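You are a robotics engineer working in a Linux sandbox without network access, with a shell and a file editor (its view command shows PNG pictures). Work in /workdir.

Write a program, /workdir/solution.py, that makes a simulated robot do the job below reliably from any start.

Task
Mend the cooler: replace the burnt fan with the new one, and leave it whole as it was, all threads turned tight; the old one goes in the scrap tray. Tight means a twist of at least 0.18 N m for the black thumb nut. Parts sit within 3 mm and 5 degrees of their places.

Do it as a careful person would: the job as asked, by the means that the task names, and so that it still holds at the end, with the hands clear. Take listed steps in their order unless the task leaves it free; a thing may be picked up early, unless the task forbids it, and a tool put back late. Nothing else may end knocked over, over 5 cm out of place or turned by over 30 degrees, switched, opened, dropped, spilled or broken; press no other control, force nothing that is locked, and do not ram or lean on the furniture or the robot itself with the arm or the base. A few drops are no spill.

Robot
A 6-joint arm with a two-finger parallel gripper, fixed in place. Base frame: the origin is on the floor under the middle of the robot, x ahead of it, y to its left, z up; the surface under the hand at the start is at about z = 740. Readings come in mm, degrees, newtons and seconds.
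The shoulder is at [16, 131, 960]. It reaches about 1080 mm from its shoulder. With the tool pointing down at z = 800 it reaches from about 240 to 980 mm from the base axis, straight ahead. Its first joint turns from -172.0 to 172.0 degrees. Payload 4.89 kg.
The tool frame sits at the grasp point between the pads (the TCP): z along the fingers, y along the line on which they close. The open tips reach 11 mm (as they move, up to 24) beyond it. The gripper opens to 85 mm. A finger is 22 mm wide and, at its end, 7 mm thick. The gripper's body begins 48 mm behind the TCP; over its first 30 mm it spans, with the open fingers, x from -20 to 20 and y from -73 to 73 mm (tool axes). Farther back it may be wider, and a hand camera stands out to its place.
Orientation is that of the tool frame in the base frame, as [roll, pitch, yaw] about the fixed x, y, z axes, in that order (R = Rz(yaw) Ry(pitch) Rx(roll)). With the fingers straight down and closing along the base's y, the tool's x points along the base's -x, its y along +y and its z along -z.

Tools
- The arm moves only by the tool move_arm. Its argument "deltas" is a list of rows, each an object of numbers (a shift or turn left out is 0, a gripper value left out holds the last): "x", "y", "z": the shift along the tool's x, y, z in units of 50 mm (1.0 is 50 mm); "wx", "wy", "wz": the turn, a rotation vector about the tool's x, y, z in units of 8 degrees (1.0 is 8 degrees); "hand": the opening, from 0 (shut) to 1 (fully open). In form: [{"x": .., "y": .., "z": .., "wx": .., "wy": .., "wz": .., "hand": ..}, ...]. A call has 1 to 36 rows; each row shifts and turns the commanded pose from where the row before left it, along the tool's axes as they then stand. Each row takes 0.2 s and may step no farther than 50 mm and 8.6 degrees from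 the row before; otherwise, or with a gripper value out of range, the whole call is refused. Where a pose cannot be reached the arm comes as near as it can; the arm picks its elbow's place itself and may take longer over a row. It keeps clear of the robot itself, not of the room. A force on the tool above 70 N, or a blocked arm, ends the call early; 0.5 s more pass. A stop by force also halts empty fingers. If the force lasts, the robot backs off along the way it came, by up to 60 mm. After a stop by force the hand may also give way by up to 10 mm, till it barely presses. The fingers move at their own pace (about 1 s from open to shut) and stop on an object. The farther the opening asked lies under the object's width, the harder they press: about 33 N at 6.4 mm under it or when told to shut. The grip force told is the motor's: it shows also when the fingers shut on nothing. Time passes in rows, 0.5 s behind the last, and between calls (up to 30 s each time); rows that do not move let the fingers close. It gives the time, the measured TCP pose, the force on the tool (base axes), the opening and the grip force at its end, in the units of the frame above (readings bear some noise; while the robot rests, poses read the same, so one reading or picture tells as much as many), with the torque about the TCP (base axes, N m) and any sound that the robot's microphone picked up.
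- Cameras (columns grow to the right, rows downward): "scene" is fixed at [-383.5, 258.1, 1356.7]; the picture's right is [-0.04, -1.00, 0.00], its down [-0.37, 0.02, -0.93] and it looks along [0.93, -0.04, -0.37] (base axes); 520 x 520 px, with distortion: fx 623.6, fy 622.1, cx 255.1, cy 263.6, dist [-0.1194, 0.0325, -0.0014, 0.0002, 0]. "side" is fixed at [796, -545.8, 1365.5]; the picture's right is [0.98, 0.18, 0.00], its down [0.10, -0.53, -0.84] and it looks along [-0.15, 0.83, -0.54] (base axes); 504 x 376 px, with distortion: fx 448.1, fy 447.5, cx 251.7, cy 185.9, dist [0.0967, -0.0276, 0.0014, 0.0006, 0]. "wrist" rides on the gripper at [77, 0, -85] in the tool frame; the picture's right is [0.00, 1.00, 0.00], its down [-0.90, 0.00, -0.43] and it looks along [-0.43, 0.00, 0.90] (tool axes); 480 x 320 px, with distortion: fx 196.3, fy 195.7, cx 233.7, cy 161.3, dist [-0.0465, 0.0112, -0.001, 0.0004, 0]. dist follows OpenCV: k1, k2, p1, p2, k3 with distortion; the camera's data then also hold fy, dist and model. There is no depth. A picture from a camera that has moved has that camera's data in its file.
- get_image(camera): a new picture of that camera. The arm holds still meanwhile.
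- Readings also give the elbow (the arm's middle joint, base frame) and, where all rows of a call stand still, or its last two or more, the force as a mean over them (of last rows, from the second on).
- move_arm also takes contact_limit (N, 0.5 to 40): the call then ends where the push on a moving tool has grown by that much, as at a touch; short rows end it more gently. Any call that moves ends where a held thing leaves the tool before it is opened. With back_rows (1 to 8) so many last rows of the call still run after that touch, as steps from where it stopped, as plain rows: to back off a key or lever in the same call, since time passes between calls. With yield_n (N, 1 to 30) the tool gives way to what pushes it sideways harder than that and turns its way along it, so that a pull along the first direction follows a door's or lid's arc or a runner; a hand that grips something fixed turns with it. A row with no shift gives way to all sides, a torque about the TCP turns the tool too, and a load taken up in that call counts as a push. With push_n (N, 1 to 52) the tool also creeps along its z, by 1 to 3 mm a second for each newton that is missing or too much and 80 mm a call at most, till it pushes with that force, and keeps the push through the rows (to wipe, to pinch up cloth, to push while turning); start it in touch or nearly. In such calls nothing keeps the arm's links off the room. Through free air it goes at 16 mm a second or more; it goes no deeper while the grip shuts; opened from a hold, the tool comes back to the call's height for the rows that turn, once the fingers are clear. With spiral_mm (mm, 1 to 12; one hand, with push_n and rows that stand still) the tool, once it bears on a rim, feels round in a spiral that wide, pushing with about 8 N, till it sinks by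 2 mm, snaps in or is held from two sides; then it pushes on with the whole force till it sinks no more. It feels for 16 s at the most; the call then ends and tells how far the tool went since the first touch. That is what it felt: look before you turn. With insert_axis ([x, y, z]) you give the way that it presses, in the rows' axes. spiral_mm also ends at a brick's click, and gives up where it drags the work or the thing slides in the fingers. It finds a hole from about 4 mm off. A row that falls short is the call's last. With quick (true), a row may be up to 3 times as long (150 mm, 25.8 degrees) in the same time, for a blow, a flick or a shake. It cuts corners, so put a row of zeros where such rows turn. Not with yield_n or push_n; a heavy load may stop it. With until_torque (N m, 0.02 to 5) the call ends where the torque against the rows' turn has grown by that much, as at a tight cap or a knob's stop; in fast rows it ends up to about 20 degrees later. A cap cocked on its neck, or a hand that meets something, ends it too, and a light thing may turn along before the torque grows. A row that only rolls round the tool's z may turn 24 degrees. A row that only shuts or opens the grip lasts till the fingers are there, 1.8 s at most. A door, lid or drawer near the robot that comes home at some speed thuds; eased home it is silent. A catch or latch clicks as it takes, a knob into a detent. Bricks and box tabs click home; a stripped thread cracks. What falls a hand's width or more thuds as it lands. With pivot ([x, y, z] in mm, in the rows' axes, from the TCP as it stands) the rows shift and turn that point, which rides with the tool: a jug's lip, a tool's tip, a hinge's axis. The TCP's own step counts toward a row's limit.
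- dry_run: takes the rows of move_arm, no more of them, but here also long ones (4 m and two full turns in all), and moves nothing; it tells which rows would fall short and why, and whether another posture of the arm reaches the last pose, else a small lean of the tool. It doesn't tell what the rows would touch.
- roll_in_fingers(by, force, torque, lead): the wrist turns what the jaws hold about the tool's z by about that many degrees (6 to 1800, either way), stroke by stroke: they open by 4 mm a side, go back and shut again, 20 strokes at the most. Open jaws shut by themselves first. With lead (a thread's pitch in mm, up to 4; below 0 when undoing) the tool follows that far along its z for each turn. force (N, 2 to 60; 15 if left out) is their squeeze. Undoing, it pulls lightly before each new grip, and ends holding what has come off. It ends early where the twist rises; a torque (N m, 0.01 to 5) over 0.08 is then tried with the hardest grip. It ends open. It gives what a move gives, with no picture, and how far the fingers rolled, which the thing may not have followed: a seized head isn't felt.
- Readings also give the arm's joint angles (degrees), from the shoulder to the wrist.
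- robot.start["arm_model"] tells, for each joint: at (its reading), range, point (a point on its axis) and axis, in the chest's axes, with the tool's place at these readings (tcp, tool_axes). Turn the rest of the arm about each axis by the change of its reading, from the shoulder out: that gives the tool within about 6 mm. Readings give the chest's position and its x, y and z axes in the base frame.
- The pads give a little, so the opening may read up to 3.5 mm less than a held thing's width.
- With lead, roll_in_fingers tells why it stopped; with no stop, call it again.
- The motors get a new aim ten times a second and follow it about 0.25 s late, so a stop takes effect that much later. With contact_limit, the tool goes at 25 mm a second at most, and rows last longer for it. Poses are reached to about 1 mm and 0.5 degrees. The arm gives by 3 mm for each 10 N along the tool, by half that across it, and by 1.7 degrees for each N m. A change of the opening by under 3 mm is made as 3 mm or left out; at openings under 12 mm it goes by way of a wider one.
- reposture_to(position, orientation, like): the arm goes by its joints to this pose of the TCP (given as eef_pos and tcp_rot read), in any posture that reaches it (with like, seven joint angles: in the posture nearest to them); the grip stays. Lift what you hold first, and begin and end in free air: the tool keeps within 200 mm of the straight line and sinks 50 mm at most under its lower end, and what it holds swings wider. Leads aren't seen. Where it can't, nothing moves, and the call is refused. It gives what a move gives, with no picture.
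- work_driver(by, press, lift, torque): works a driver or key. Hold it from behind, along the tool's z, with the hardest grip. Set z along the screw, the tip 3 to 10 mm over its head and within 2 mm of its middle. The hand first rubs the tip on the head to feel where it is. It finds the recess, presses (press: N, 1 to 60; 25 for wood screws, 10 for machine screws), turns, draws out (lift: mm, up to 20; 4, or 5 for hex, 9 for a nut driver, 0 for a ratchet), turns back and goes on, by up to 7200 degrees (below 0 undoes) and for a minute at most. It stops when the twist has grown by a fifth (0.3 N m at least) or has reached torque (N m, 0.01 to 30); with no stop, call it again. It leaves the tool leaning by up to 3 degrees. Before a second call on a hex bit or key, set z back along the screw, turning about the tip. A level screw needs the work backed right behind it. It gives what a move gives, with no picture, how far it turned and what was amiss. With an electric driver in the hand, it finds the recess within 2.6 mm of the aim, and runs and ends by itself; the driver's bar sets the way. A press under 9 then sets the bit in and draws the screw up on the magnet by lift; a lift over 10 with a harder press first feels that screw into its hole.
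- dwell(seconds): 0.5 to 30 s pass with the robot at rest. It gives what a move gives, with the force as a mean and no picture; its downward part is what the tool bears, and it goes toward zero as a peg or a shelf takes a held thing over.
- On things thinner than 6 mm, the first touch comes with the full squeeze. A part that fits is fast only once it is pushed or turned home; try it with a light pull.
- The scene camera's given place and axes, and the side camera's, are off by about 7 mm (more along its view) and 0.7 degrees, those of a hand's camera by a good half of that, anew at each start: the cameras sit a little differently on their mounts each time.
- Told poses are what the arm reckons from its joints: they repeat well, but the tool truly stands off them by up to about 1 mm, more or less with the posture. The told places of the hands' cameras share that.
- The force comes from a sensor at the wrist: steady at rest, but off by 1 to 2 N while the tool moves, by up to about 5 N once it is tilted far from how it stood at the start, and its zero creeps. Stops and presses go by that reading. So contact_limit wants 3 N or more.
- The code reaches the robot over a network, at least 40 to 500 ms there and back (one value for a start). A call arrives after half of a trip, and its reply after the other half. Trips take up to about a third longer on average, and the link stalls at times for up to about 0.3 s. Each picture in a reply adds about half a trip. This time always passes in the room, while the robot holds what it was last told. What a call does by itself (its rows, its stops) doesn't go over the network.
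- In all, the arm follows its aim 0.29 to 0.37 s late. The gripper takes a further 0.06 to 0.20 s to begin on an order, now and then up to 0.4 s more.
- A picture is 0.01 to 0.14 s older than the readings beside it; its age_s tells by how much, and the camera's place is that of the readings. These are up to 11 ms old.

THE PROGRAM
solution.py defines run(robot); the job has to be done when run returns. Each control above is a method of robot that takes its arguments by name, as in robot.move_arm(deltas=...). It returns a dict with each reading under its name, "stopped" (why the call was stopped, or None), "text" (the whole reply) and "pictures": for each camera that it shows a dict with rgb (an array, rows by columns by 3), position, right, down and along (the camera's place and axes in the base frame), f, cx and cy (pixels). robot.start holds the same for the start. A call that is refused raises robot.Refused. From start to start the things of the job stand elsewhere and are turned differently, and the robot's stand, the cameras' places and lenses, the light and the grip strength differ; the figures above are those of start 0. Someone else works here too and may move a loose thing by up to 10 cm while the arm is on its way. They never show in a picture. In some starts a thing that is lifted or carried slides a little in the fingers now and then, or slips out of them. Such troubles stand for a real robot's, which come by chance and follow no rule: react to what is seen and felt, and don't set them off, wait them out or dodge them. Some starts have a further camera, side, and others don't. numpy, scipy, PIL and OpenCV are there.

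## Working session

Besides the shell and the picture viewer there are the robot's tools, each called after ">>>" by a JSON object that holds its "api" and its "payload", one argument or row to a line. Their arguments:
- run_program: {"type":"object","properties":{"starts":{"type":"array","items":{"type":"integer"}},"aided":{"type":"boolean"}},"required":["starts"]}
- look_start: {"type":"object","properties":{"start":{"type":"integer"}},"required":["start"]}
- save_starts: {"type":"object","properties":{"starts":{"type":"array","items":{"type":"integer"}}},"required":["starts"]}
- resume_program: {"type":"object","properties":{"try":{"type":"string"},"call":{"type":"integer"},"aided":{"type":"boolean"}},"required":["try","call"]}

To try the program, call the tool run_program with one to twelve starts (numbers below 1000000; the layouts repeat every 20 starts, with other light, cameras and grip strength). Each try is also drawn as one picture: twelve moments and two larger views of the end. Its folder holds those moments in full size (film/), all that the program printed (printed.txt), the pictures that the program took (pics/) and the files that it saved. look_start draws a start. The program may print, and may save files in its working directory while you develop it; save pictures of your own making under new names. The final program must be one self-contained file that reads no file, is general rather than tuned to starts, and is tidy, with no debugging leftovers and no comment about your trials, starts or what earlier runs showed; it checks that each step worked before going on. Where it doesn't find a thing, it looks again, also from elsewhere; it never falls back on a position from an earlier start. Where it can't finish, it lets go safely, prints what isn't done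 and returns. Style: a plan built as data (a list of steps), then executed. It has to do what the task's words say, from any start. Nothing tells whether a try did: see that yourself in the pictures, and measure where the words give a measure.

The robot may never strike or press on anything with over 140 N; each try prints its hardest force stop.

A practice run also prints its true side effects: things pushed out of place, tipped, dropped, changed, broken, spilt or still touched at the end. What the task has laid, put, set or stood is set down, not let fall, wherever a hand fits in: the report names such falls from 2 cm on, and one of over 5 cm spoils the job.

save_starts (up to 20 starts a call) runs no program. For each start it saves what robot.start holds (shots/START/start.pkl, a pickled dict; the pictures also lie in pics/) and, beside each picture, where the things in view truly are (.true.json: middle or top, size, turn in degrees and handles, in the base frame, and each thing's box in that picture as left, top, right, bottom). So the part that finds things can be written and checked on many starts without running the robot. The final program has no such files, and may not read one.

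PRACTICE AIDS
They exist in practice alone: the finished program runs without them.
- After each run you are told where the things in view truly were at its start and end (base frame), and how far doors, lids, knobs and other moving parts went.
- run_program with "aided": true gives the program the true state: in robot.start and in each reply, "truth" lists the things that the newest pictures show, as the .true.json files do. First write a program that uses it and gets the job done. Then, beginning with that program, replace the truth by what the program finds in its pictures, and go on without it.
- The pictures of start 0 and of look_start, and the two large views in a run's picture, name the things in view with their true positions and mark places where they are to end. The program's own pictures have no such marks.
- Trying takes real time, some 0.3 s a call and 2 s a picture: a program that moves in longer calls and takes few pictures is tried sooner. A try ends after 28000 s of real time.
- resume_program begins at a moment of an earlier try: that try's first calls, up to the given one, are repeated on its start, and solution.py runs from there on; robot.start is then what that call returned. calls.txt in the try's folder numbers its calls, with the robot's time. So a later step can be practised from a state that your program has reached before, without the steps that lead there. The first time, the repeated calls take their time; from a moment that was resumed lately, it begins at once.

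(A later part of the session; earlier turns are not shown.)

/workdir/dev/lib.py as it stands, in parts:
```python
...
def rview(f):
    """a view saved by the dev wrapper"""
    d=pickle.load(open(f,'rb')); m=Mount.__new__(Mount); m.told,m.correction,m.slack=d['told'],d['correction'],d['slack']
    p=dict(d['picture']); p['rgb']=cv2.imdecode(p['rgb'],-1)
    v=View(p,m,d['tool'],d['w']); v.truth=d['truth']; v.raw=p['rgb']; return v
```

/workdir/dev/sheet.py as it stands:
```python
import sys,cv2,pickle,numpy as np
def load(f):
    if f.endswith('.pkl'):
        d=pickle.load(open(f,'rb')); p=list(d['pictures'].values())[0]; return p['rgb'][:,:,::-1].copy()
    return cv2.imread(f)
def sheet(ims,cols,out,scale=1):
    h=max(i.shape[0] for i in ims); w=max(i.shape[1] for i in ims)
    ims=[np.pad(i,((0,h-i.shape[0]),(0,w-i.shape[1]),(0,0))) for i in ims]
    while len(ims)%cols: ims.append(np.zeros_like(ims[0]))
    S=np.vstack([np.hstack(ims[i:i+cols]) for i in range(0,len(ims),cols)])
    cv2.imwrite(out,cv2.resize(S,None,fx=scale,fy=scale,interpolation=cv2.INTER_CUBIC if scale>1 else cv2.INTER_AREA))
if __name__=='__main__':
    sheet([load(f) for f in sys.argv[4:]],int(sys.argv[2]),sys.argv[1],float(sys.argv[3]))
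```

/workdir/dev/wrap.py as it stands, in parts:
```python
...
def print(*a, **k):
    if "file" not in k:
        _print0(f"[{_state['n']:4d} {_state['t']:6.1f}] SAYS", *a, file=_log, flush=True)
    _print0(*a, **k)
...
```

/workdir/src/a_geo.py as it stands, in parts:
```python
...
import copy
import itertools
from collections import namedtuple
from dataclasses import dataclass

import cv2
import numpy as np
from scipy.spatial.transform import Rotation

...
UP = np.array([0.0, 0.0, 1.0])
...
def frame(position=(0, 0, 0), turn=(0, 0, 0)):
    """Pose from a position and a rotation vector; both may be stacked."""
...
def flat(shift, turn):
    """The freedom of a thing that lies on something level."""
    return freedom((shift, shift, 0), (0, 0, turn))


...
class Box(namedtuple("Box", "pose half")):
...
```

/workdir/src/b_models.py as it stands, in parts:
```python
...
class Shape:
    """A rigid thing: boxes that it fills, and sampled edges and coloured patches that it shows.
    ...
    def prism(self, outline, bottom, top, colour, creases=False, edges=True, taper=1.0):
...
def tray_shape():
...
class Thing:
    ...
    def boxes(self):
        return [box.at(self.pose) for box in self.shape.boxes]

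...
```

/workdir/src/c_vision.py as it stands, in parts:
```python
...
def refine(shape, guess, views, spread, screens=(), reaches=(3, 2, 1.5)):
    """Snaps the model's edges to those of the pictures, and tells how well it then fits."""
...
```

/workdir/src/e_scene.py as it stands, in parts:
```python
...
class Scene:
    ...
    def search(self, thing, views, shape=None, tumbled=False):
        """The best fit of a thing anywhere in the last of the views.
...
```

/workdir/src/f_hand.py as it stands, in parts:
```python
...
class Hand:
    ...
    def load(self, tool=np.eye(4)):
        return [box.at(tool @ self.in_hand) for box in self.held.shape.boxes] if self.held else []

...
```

View /workdir/start0/pics/000_scene.png

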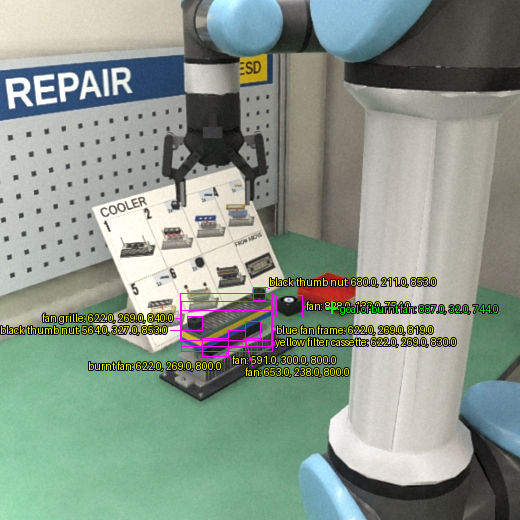

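View /workdir/start0/pics/000_side.png

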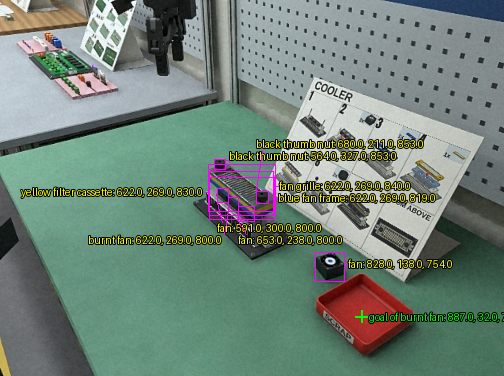

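```bash
cd /workdir; ls runs | tail -20; ls runs/013_start2 | head -30; cat runs/013_start2/printed.txt; grep -v "move" runs/013_start2/log.txt | head -40; ls dev; cat dev/fs.py; cat dev/show.sh
```

```text
010_start2
010_start3
010_start4
010_start5
010_start6
010_start7
010_start8
011_start10
012_start0
012_start10
012_start14
012_start6
013_start0
013_start1
013_start10
013_start14
013_start19
013_start2
013_start3
013_start6
calls.txt
f001.jpg
f002.jpg
f003.jpg
film
film.png
log.txt
pics
printed.txt
solution.py
state_0007.pkl
v001.pkl
v002.pkl
Stopped: there is no free room on the bench. Not done: feel for the bench; calibrate the hand camera; find the scrap tray; find the new fan; take off the left nut; take off the right nut; lift off the grille; lift off the filter cassette; lift off the fan frame; pick out the burnt fan; put the burnt fan in the scrap tray; seat the new fan; put back the fan frame; put back the filter cassette; put back the grille; screw on the left nut; screw on the right nut; tighten the left nut; tighten the right nut; check that the left nut is still tight; look the cooler over; take the hand away.
t=23.2 calls=9
[   0    0.0] STEP find the cooler cpu 1 rss 87
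[   4    6.6]   look v001 (679.8,0.0,1100.2 h-179.9 t179.9)
[   4    6.6]   FIT f001 search:cooler v1 sup 0.87 fill 0.94 seen 0.95 (582.4,-302.5,737.7 h89.8 t0.0)  | truth burnt fan [580.0, -300.0, 800.0] yaw -90.0 tilt 0 err [  2.4  -2.5 -62.3]
[   7   14.0]   look v002 (633.0,-302.3,1061.1 h179.8 t179.8)
[   7   14.0]   FIT f002 track:find_cooler v2 sup 0.85 fill 0.76 seen 1.00 (584.0,-303.7,736.8 h-90.2 t0.0)  | truth burnt fan [580.0, -300.0, 800.0] yaw -90.0 tilt 0 err [  4.   -3.7 -63.2]
[   7   14.0]       guess (582.4,-302.5,737.7 h-90.2 t0.0)
[   7   14.0] STEP find the leaflet cpu 3 rss 124
[   7   14.0]   FIT f003 search:leaflet v2 sup 0.95 fill 0.82 seen 0.47 (764.4,-312.2,739.8 h-88.7 t0.0)  | truth leaflet [857.0, -298.0, 873.0] yaw -89.0 tilt 0 err [ -92.6  -14.2 -133.2]
[   7   14.0] STEP feel for the bench cpu 6 rss 129
[   9   23.2] SAYS Stopped: there is no free room on the bench. Not done: feel for the bench; calibrate the hand camera; find the scrap tray; find the new fan; take off the left nut; take off the right nut; lift off the grille; lift off the filter cassette; lift off the fan frame; pick out the burnt fan; put the burnt fan in the scrap tray; seat the new fan; put back the fan frame; put back the filter cassette; put back the grille; screw on the left nut; screw on the right nut; tighten the left nut; tighten the right nut; check that the left nut is still tight; look the cooler over; take the hand away.
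[   9   23.2] END cpu 7 rss 129
base.py
cal.pkl
e1.py
e2.py
e3.py
e4.py
e5.py
e6.py
e7.py
e8.py
ed.py
fs.py
inhand.py
lib.py
meas.py
sheet.py
show.sh
solution_013.py
t1.py
t2.py
t3.py
t4.py
t5.py
t6.py
t7.py
wrap.py
import sys,cv2
sys.path.insert(0,'/workdir/dev')
from sheet import sheet
# usage: fs.py out cols scale crop(x0,y0,x1,y1 or -) files...
out,cols,scale,crop=sys.argv[1],int(sys.argv[2]),float(sys.argv[3]),sys.argv[4]
ims=[cv2.imread(f) for f in sys.argv[5:]]
if crop!='-':
    x0,y0,x1,y1=map(int,crop.split(',')); ims=[i[y0:y1,x0:x1].copy() for i in ims]
for i,f in zip(ims,sys.argv[5:]): cv2.putText(i,f.replace('runs/','').replace('.jpg','').replace('start',''),(5,i.shape[0]-8),0,0.6,(0,255,255),2)
sheet(ims,cols,'/workdir/v/'+out,scale)
#!/bin/bash
# show.sh folder from-call to-call [m]  : log lines between two calls (m: with moves)
awk -v a=$2 -v b=$3 '{n=substr($0,2,4)+0; if ($0 !~ /^\[/ || (n>=a && n<=b)) print}' /workdir/runs/$1/log.txt | if [ "$4" = m ]; then sed 's/np.float64//; s/STOP stopped in/STOP/' | cut -c1-235; else grep -v "   move\|regrip\|> thread_h\|travel\|> park\|let_go\|> check_h\|> choose\|> set_down\|> confirm\|look v\|> holds" | cut -c1-215; fi
```

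```bash
cd /workdir; ls shots/0 shots/0/pics 2>/dev/null; python3 -c "
import json,glob
for s in range(20):
    f=sorted(glob.glob(f'shots/{s}/**/*.true.json',recursive=True))
    seen={}
    for x in f:
        d=json.load(open(x))
        ts=d if isinstance(d,list) else d.get('things',d)
        for t in ts:
            seen[(t['name'],tuple(t.get('centre',t.get('top',[]))))]=t.get('yaw')
    print(s,[(k[0],[round(v) for v in k[1]],y) for k,y in seen.items() if k[0] in('burnt fan','fan','scrap tray','tray','fan grille') or 'tray' in k[0]])
"; ls v | tail -50
```

```text
shots/0:
pics
start.pkl

shots/0/pics:
000_scene.json
000_scene.png
000_scene.true.json
000_side.json
000_side.png
000_side.true.json
000_wrist.json
000_wrist.png
000_wrist.true.json
0 [('fan', [591, 300, 800], -45.0), ('fan', [828, 138, 754], 33.0), ('fan', [653, 238, 800], -45.0), ('fan grille', [622, 269, 840], -45.0), ('burnt fan', [622, 269, 800], -45.0), ('scrap tray', [887, 32, 744], -45.0)]
1 [('fan', [630, -106, 800], -90.0), ('fan', [644, -332, 754], -99.0), ('fan', [630, -194, 800], -90.0), ('fan grille', [630, -150, 840], -90.0), ('burnt fan', [630, -150, 800], -90.0), ('scrap tray', [702, -451, 744], 106.0)]
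2 [('fan', [580, -256, 800], -90.0), ('fan', [699, -542, 754], 65.0), ('fan', [580, -344, 800], -90.0), ('fan grille', [580, -300, 840], -90.0), ('burnt fan', [580, -300, 800], -90.0), ('scrap tray', [600, -655, 744], -90.0)]
3 [('fan', [680, -256, 800], -90.0), ('fan', [514, -345, 754], -131.0), ('fan', [680, -344, 800], -90.0), ('fan grille', [680, -300, 840], -90.0), ('burnt fan', [680, -300, 800], -90.0), ('scrap tray', [741, -543, 744], -178.0), ('scrap tray', [741, -543, 755], -178.0)]
4 [('fan', [730, -206, 800], -90.0), ('fan', [639, -323, 754], 135.0), ('fan', [730, -294, 800], -90.0), ('fan grille', [730, -250, 840], -90.0), ('burnt fan', [730, -250, 800], -90.0), ('scrap tray', [784, -483, 744], -82.0)]
5 [('fan', [591, 300, 800], -45.0), ('fan', [856, 163, 754], 23.0), ('fan', [653, 238, 800], -45.0), ('fan grille', [622, 269, 840], -45.0), ('burnt fan', [622, 269, 800], -45.0), ('scrap tray', [887, 32, 744], -45.0)]
6 [('fan', [780, -256, 800], -90.0), ('fan', [866, -466, 754], 158.0), ('fan', [780, -344, 800], -90.0), ('fan grille', [780, -300, 840], -90.0), ('burnt fan', [780, -300, 800], -90.0), ('scrap tray', [800, -655, 744], -90.0)]
7 [('fan', [780, -256, 800], -90.0), ('fan', [655, -356, 754], -51.0), ('fan', [780, -344, 800], -90.0), ('fan grille', [780, -300, 840], -90.0), ('burnt fan', [780, -300, 800], -90.0), ('scrap tray', [765, -503, 744], -14.0)]
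8 [('fan', [680, -256, 800], -90.0), ('fan', [600, -528, 754], 81.0), ('fan', [680, -344, 800], -90.0), ('fan grille', [680, -300, 840], -90.0), ('burnt fan', [680, -300, 800], -90.0), ('scrap tray', [734, -592, 744], 166.0)]
9 [('fan', [680, -156, 800], -90.0), ('fan', [754, -399, 754], -169.0), ('fan', [680, -244, 800], -90.0), ('fan grille', [680, -200, 840], -90.0), ('burnt fan', [680, -200, 800], -90.0), ('scrap tray', [700, -555, 744], -90.0)]
10 [('fan', [630, -106, 800], -90.0), ('fan', [746, -192, 754], 38.0), ('fan', [630, -194, 800], -90.0), ('fan grille', [630, -150, 840], -90.0), ('burnt fan', [630, -150, 800], -90.0), ('scrap tray', [658, -457, 744], -107.0), ('scrap tray', [658, -457, 755], -107.0)]
11 [('fan', [591, 300, 800], -45.0), ('fan', [850, 137, 754], -144.0), ('fan', [653, 238, 800], -45.0), ('fan grille', [622, 269, 840], -45.0), ('burnt fan', [622, 269, 800], -45.0), ('scrap tray', [887, 32, 744], -45.0)]
12 [('fan', [680, -156, 800], -90.0), ('fan', [775, -230, 754], 7.0), ('fan', [680, -244, 800], -90.0), ('fan grille', [680, -200, 840], -90.0), ('burnt fan', [680, -200, 800], -90.0), ('scrap tray', [700, -555, 744], -90.0)]
13 [('fan', [680, -156, 800], -90.0), ('fan', [546, -246, 754], -77.0), ('fan', [680, -244, 800], -90.0), ('fan grille', [680, -200, 840], -90.0), ('burnt fan', [680, -200, 800], -90.0), ('scrap tray', [700, -555, 744], -90.0)]
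14 [('fan', [680, -306, 800], -90.0), ('fan', [782, -338, 754], 69.0), ('fan', [680, -394, 800], -90.0), ('fan grille', [680, -350, 840], -90.0), ('burnt fan', [680, -350, 800], -90.0), ('scrap tray', [700, -705, 744], -90.0)]
15 [('fan', [680, -256, 800], -90.0), ('fan', [777, -486, 754], 97.0), ('fan', [680, -344, 800], -90.0), ('fan grille', [680, -300, 840], -90.0), ('burnt fan', [680, -300, 800], -90.0), ('scrap tray', [700, -655, 744], -90.0)]
16 [('fan', [630, -256, 800], -90.0), ('fan', [597, -499, 754], 116.0), ('fan', [630, -344, 800], -90.0), ('fan grille', [630, -300, 840], -90.0), ('burnt fan', [630, -300, 800], -90.0), ('scrap tray', [650, -655, 744], -90.0)]
17 [('fan', [680, -106, 800], -90.0), ('fan', [632, -323, 754], -144.0), ('fan', [680, -194, 800], -90.0), ('fan grille', [680, -150, 840], -90.0), ('burnt fan', [680, -150, 800], -90.0), ('scrap tray', [676, -457, 744], 172.0)]
18 [('fan', [591, 441, 800], -45.0), ('fan', [693, 243, 754], 149.0), ('fan', [653, 379, 800], -45.0), ('fan grille', [622, 410, 840], -45.0), ('burnt fan', [622, 410, 800], -45.0), ('scrap tray', [887, 173, 744], -45.0)]
19 [('fan', [780, -156, 800], -90.0), ('fan', [828, -436, 754], 108.0), ('fan', [780, -244, 800], -90.0), ('fan grille', [780, -200, 840], -90.0), ('burnt fan', [780, -200, 800], -90.0), ('scrap tray', [800, -555, 744], -90.0)]
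a.png
b.png
scene0.png
scenes.png
side0.png
wrists.png
```

```bash
cd /workdir; python3 - <<'E'
import cv2,glob
fs=[f for s in range(20) for f in glob.glob(f'shots/{s}/**/*side.png',recursive=True)]
print(fs)
im=cv2.imread('start0/pics/000_side.png')
E
cat runs/013_start10/printed.txt; ls runs/013_start10 | wc -l; du -sh runs; df -h /workdir | tail -1
```

```text
['shots/0/pics/000_side.png', 'shots/1/pics/000_side.png', 'shots/2/pics/000_side.png', 'shots/3/pics/000_side.png', 'shots/4/pics/000_side.png', 'shots/5/pics/000_side.png', 'shots/6/pics/000_side.png', 'shots/7/pics/000_side.png', 'shots/8/pics/000_side.png', 'shots/9/pics/000_side.png', 'shots/10/pics/000_side.png', 'shots/11/pics/000_side.png', 'shots/12/pics/000_side.png', 'shots/13/pics/000_side.png', 'shots/14/pics/000_side.png', 'shots/15/pics/000_side.png', 'shots/16/pics/000_side.png', 'shots/17/pics/000_side.png', 'shots/18/pics/000_side.png', 'shots/19/pics/000_side.png']
put the burnt fan in the scrap tray: the tray is not where it was
The cooler is mended.
t=905.8 calls=552
148
806M	runs
/dev/vda        252G  2.3G   79G   3% /
```

```bash
cd /workdir; cat > dev/stats.py <<'E'
import re,sys,glob,collections,numpy as np
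rows=collections.defaultdict(list)
for d in sys.argv[1:]:
    last=''
    for l in open(d+'/log.txt'):
        m=re.search(r'STEP (.*?) cpu',l)
        if m: step=m.group(1)
        m=re.search(r'> confirm (.*)',l)
        if m: last=m.group(1).strip()
        m=re.search(r'> take (.*)',l)
        if m: held=m.group(1).strip()
        m=re.search(r'FIT (f\d+) (\S+?):(.*?) v\d+ sup (\S+) fill (\S+) seen (\S+)',l)
        if m:
            what=m.group(3)
            who=last if what=='confirm' else step if what in('install','check_hold') else ''
            who=next((k for k in('nut','tray' if what=='confirm' else '@','burnt','fan frame','fan','frame','cassette','grille') if k in who),who).replace('fan frame','frame')
            rows[(m.group(2),what,who)].append((*map(float,m.groups()[3:]),d.split('/')[-1]+'/'+m.group(1)))
for k,v in sorted(rows.items()):
    a=np.array([x[:3] for x in v]); w=sorted(v,key=lambda x:x[0]*x[1])[:3]
    print(k,len(v),'med',np.median(a,0).round(2),'worst',w)
E
python3 dev/stats.py runs/013_start{10,6,0,14,1,3,19}
```

```text
('search', 'cassette', '') 4 med [0.94 1.   0.98] worst [(0.9, 0.98, 0.95, '013_start1/f044'), (0.91, 1.0, 1.0, '013_start19/f045'), (0.96, 1.0, 0.9, '013_start1/f043')]
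('search', 'cooler', '') 7 med [0.76 0.87 1.  ] worst [(0.66, 0.87, 1.0, '013_start6/f001'), (0.67, 0.86, 1.0, '013_start0/f001'), (0.7, 0.85, 0.99, '013_start19/f001')]
('search', 'grille', '') 2 med [0.94 1.   1.  ] worst [(0.93, 1.0, 1.0, '013_start19/f056'), (0.95, 1.0, 1.0, '013_start19/f055')]
('search', 'leaflet', '') 7 med [0.95 0.82 0.49] worst [(0.66, 0.85, 0.5, '013_start0/f003'), (0.9, 0.79, 0.59, '013_start1/f003'), (0.86, 0.83, 0.44, '013_start6/f003')]
('search', 'new fan', '') 14 med [0.92 0.82 1.  ] worst [(0.39, 0.89, 0.23, '013_start3/f009'), (0.81, 0.71, 0.85, '013_start0/f008'), (0.88, 0.76, 0.62, '013_start6/f008')]
('search', 'right nut', '') 5 med [0.36 0.87 1.  ] worst [(0.23, 0.95, 1.0, '013_start19/f013'), (0.3, 0.91, 1.0, '013_start19/f014'), (0.36, 0.87, 1.0, '013_start19/f015')]
('search', 'tray', '') 16 med [0.84 1.   0.96] worst [(0.0, 1.0, 0.01, '013_start6/f006'), (0.0, 0.0, 0.0, '013_start14/f006'), (0.0, 0.97, 0.46, '013_start19/f006')]
('track', 'calibrate_camera', '') 7 med [0.62 0.84 0.48] worst [(0.57, 0.84, 0.4, '013_start3/f005'), (0.62, 0.79, 0.61, '013_start1/f005'), (0.6, 0.83, 0.48, '013_start14/f005')]
('track', 'check_hold', 'burnt') 7 med [0.86 0.9  0.84] worst [(0.79, 0.9, 0.84, '013_start10/f026'), (0.83, 0.89, 0.84, '013_start0/f022'), (0.83, 0.9, 0.83, '013_start1/f022')]
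('track', 'check_hold', 'cassette') 29 med [0.94 1.   1.  ] worst [(0.89, 1.0, 1.0, '013_start0/f044'), (0.89, 1.0, 1.0, '013_start1/f040'), (0.9, 1.0, 1.0, '013_start0/f016')]
('track', 'check_hold', 'fan') 19 med [0.92 0.94 0.84] worst [(0.89, 0.94, 0.85, '013_start0/f030'), (1.0, 0.84, 0.83, '013_start19/f032'), (0.91, 0.94, 0.85, '013_start0/f029')]
('track', 'check_hold', 'frame') 28 med [0.94 0.99 1.  ] worst [(0.82, 0.99, 1.0, '013_start0/f037'), (0.82, 0.99, 1.0, '013_start0/f038'), (0.84, 0.99, 1.0, '013_start6/f039')]
('track', 'check_hold', 'grille') 29 med [0.76 1.   1.  ] worst [(0.68, 1.0, 1.0, '013_start6/f014'), (0.68, 1.0, 1.0, '013_start14/f014'), (0.71, 1.0, 1.0, '013_start10/f014')]
('track', 'check_hold', 'nut') 44 med [1.   0.96 0.77] worst [(0.58, 0.96, 0.83, '013_start1/f054'), (0.75, 0.92, 0.76, '013_start19/f069'), (0.77, 0.96, 0.77, '013_start19/f065')]
('track', 'confirm', 'burnt') 14 med [0.84 0.83 1.  ] worst [(0.55, 0.83, 0.97, '013_start6/f023'), (0.73, 0.75, 1.0, '013_start1/f025'), (0.75, 0.75, 1.0, '013_start6/f025')]
('track', 'confirm', 'cassette') 23 med [0.97 1.   1.  ] worst [(0.82, 1.0, 1.0, '013_start1/f038'), (0.86, 1.0, 1.0, '013_start0/f041'), (0.91, 1.0, 1.0, '013_start0/f017')]
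('track', 'confirm', 'fan') 17 med [0.95 0.94 1.  ] worst [(0.82, 0.87, 1.0, '013_start1/f026'), (0.85, 0.93, 1.0, '013_start0/f026'), (0.95, 0.89, 1.0, '013_start10/f030')]
('track', 'confirm', 'frame') 21 med [0.99 1.   1.  ] worst [(0.9, 1.0, 1.0, '013_start1/f032'), (0.92, 1.0, 1.0, '013_start6/f037'), (0.92, 1.0, 1.0, '013_start0/f035')]
('track', 'confirm', 'grille') 23 med [0.92 1.   1.  ] worst [(0.73, 1.0, 1.0, '013_start19/f053'), (0.74, 1.0, 1.0, '013_start1/f047'), (0.74, 1.0, 1.0, '013_start19/f058')]
('track', 'confirm', 'nut') 44 med [0.93 0.96 1.  ] worst [(0.72, 0.97, 1.0, '013_start6/f059'), (0.8, 0.93, 1.0, '013_start6/f058'), (0.77, 0.97, 1.0, '013_start1/f057')]
('track', 'confirm', 'tray') 23 med [0.73 0.95 0.64] worst [(0.4, 0.95, 0.59, '013_start10/f021'), (0.57, 0.8, 0.84, '013_start0/f024'), (0.59, 0.96, 0.62, '013_start6/f020')]
('track', 'find_cooler', '') 7 med [0.81 0.79 1.  ] worst [(0.74, 0.79, 1.0, '013_start0/f002'), (0.76, 0.78, 1.0, '013_start1/f002'), (0.81, 0.77, 1.0, '013_start14/f002')]
('track', 'install', 'cassette') 8 med [0.96 1.   0.96] worst [(0.85, 1.0, 0.96, '013_start0/f045'), (0.92, 1.0, 0.96, '013_start10/f046'), (0.92, 1.0, 0.96, '013_start3/f042')]
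('track', 'install', 'fan') 7 med [0.95 0.91 0.87] worst [(0.89, 0.87, 0.86, '013_start0/f033'), (0.92, 0.89, 0.88, '013_start6/f035'), (0.9, 0.91, 0.88, '013_start1/f030')]
('track', 'install', 'frame') 7 med [0.76 0.99 0.99] worst [(0.7, 1.0, 0.99, '013_start3/f036'), (0.73, 0.97, 0.99, '013_start1/f036'), (0.76, 0.98, 0.99, '013_start0/f039')]
('track', 'install', 'grille') 7 med [0.86 1.   0.96] worst [(0.83, 1.0, 0.96, '013_start14/f048'), (0.84, 1.0, 0.96, '013_start10/f052'), (0.84, 1.0, 0.96, '013_start1/f051')]
```

```bash
cd /workdir; python3 dev/fs.py a.png 2 0.8 - runs/013_start10/f021.jpg runs/013_start0/f024.jpg runs/013_start6/f020.jpg runs/013_start6/f023.jpg
```

```text
(no output)
```

View /workdir/v/a.png

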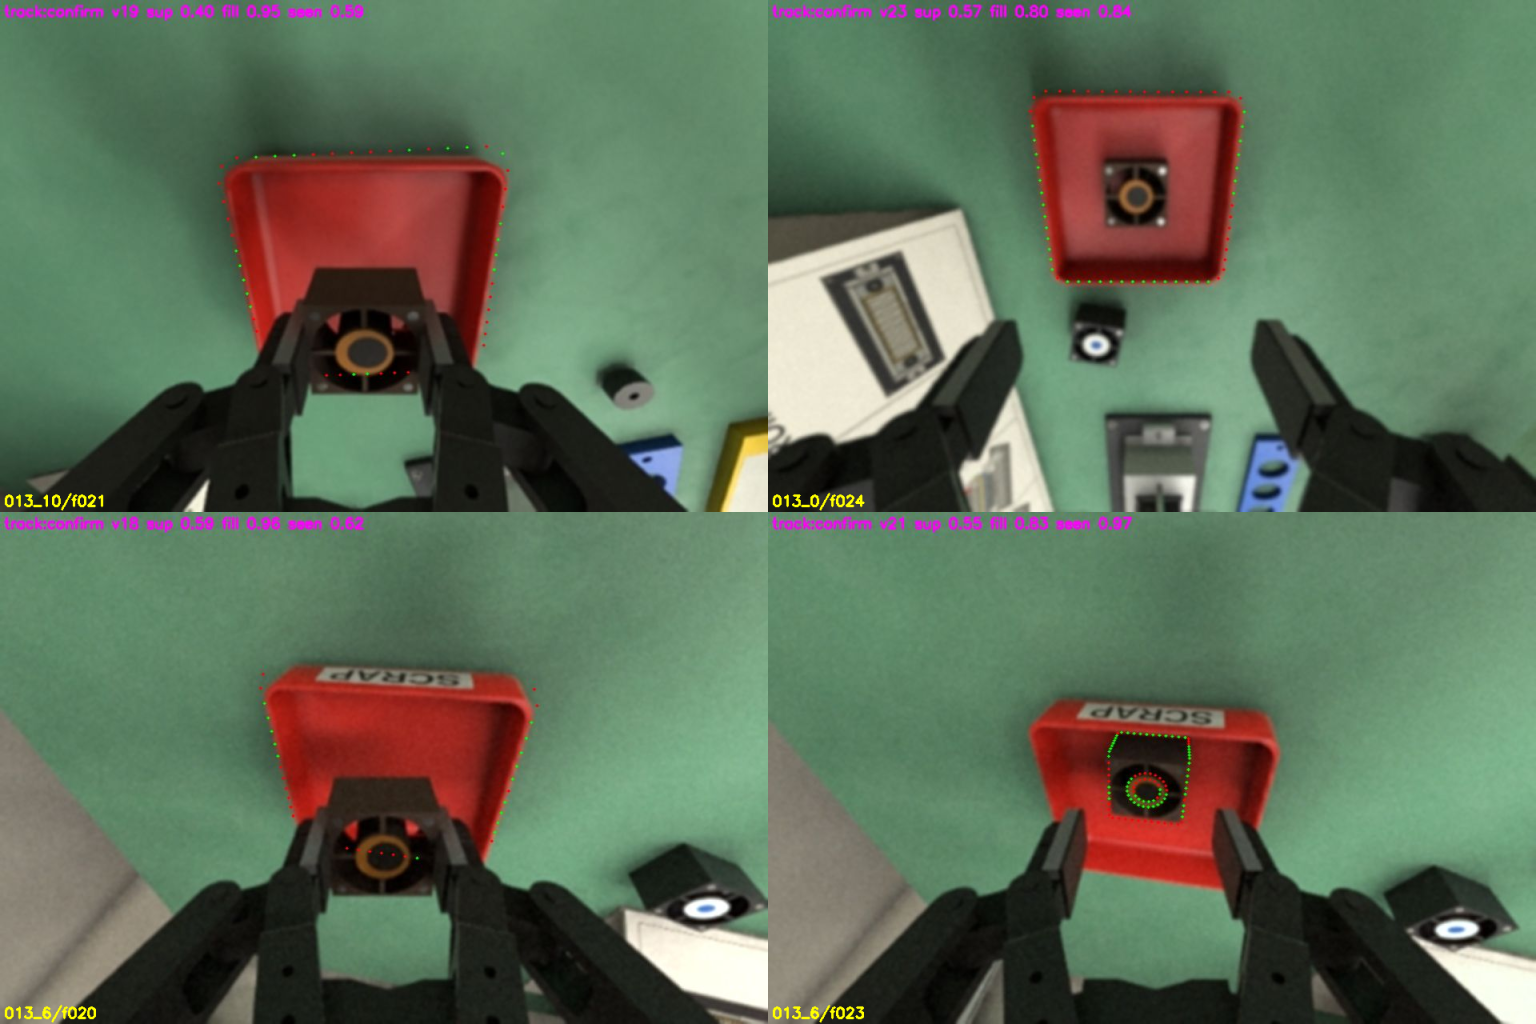

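```bash
cd /workdir; cat > dev/t8.py <<'E'
exec(open('/workdir/dev/lib.py').read())
import re
items=[]
for d in glob.glob('/workdir/runs/013_start*'):
    last=''
    for l in open(d+'/log.txt'):
        m=re.search(r'> confirm (.*)',l)
        if m: last=m.group(1).strip()
        m=re.search(r'FIT (f\d+) (\S+?):(.*?) v(\d+) sup (\S+) fill (\S+) seen (\S+) \((\S+),(\S+),(\S+) h(\S+)',l)
        if m and m.group(3)=='confirm' and last in('tray','burnt fan'):
            v=rview(f'{d}/v{int(m.group(4)):03d}.pkl')
            t=[t for t in v.truth if 'tray' in t['name']]
            if not t: continue
            t=t[0]
            held=[]
            if v.tool is not None and 'burnt' not in last:
                b=[x for x in v.truth if x['name']=='burnt fan']
                if b: held=[Box(frame(b[0]['centre'],b[0]['yaw']*UP),np.array([24,24,18.]))]
            items.append((v,frame((*t['centre'][:2],755),t['yaw']*UP),held))
print(len(items),t)
def shape(h,top,taper,c):
    rim=np.array([(-h+c,-h),(h-c,-h),(h,-h+c),(h,h-c),(h-c,h),(-h+c,h),(-h,h-c),(-h,-h+c)],float)
    s=Shape(8).prism(rim,-15,top,'red',taper=taper); s.boxes=tray_shape().boxes[:1]; return s
def score(*p):
    s=shape(*p); return np.array([refine(s,pose,[v],flat(3,3),held).support for v,pose,held in items])
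for p in [(60,15,.94,6),(59,15,.96,6),(60,11,.94,6),(58,15,.97,6),(60,13,.96,6),(59,13,.96,6),(60,11,1,6),(60,9,1,6),(60,8,.97,6),(59,11,.98,6)]:
    r=score(*p); print(p,r.mean().round(3),r.min().round(2))
E
python3 dev/t8.py
```

```text
Traceback (most recent call last):
  File "/workdir/dev/t8.py", line 19, in <module>
    items.append((v,frame((*t['centre'][:2],755),t['yaw']*UP),held))
                            ~^^^^^^^^^^
KeyError: 'centre'
```

```bash
cd /workdir; python3 - <<'E'
exec(open('/workdir/dev/lib.py').read())
v=rview('runs/013_start0/v023.pkl')
for t in v.truth: print(t)
E
```

```text
{'name': 'fan', 'centre': [591.0, 300.0, 800.0], 'size': [40.0, 40.0, 28.0], 'yaw': -45.0, 'tilt': 0, 'foot_top_z': [786.0, 814.0]}
{'name': 'fan', 'centre': [828.0, 138.0, 754.0], 'size': [40.0, 40.0, 28.0], 'yaw': 33.0, 'tilt': 0, 'foot_top_z': [740.0, 768.0]}
{'name': 'fan', 'centre': [653.0, 238.0, 800.0], 'size': [40.0, 40.0, 28.0], 'yaw': -45.0, 'tilt': 0, 'foot_top_z': [786.0, 814.0]}
{'name': 'blue fan frame', 'centre': [531.0, 176.0, 745.0], 'size': [184.0, 52.0, 10.0], 'yaw': -45.0, 'tilt': 0, 'foot_top_z': [740.0, 750.0]}
{'name': 'yellow filter cassette', 'centre': [468.0, 114.0, 746.0], 'size': [184.0, 48.0, 12.0], 'yaw': -45.0, 'tilt': 0, 'foot_top_z': [740.0, 752.0]}
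{'name': 'fan grille', 'centre': [403.0, 50.0, 744.0], 'size': [184.0, 52.0, 9.0], 'yaw': -45.0, 'tilt': 0, 'foot_top_z': [740.0, 749.0]}
{'name': 'black thumb nut', 'centre': [432.0, 320.0, 748.0], 'size': [26.0, 26.0, 17.0], 'yaw': 59.0, 'tilt': 0, 'foot_top_z': [740.0, 757.0]}
{'name': 'black thumb nut', 'centre': [657.0, 63.0, 748.0], 'size': [26.0, 26.0, 17.0], 'yaw': 72.0, 'tilt': 0, 'foot_top_z': [740.0, 757.0]}
{'name': 'burnt fan', 'centre': [891.0, 30.0, 758.0], 'size': [40.0, 40.0, 28.0], 'yaw': -45.0, 'tilt': 0, 'foot_top_z': [744.0, 772.0]}
{'name': 'scrap tray', 'top': [887.0, 32.0, 744.0], 'size': [114.0, 114.0], 'yaw': -45.0}
{'name': 'scrap tray', 'centre': [887.0, 32.0, 755.0], 'size': [120.0, 120.0, 30.0], 'yaw': -45.0, 'tilt': 0, 'foot_top_z': [740.0, 770.0]}
{'name': 'leaflet', 'centre': [878.0, 343.0, 873.0], 'size': [420.0, 193.0, 265.0], 'yaw': -42.0, 'tilt': 0, 'foot_top_z': [740.0, 1005.0]}
```

```bash
cd /workdir; sed -i "s/frame((\*t\['centre'\]\[:2\],755)/frame((*t.get('centre',t.get('top'))[:2],755)/" dev/t8.py; python3 dev/t8.py
```

```text
37 {'name': 'scrap tray', 'top': [887.0, 32.0, 744.0], 'size': [114.0, 114.0], 'yaw': -45.0}
(60, 15, 0.94, 6) 0.683 0.41
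(59, 15, 0.96, 6) 0.801 0.54
(60, 11, 0.94, 6) 0.804 0.44
(58, 15, 0.97, 6) 0.64 0.45
(60, 13, 0.96, 6) 0.688 0.53
(59, 13, 0.96, 6) 0.735 0.43
(60, 11, 1, 6) 0.799 0.44
(60, 9, 1, 6) 0.758 0.31
(60, 8, 0.97, 6) 0.644 0.32
(59, 11, 0.98, 6) 0.655 0.39
```

```bash
cd /workdir; python3 - <<'E'
s=open('dev/t8.py').read()
s=s[:s.index('for p in [(60,15')]
s+='''
import itertools
res=[]
for h,top,taper in itertools.product((58.6,59,59.4,59.8),(12,13,14,15),(.92,.94,.96,.98,1)):
    r=score(h,top,taper,4); res.append((r.mean().round(3),r.min().round(2),h,top,taper))
for x in sorted(res)[-8:]: print(x)
'''
open('dev/t8.py','w').write(s)
E
python3 dev/t8.py
```

```text
37 {'name': 'scrap tray', 'top': [887.0, 32.0, 744.0], 'size': [114.0, 114.0], 'yaw': -45.0}
(np.float64(0.837), np.float64(0.55), 58.6, 15, 0.92)
(np.float64(0.84), np.float64(0.48), 59.8, 12, 0.98)
(np.float64(0.849), np.float64(0.5), 59, 14, 0.98)
(np.float64(0.851), np.float64(0.5), 59.4, 13, 0.98)
(np.float64(0.853), np.float64(0.55), 58.6, 15, 0.98)
(np.float64(0.856), np.float64(0.42), 59, 14, 1)
(np.float64(0.861), np.float64(0.45), 59.4, 13, 1)
(np.float64(0.876), np.float64(0.55), 58.6, 15, 1)
```

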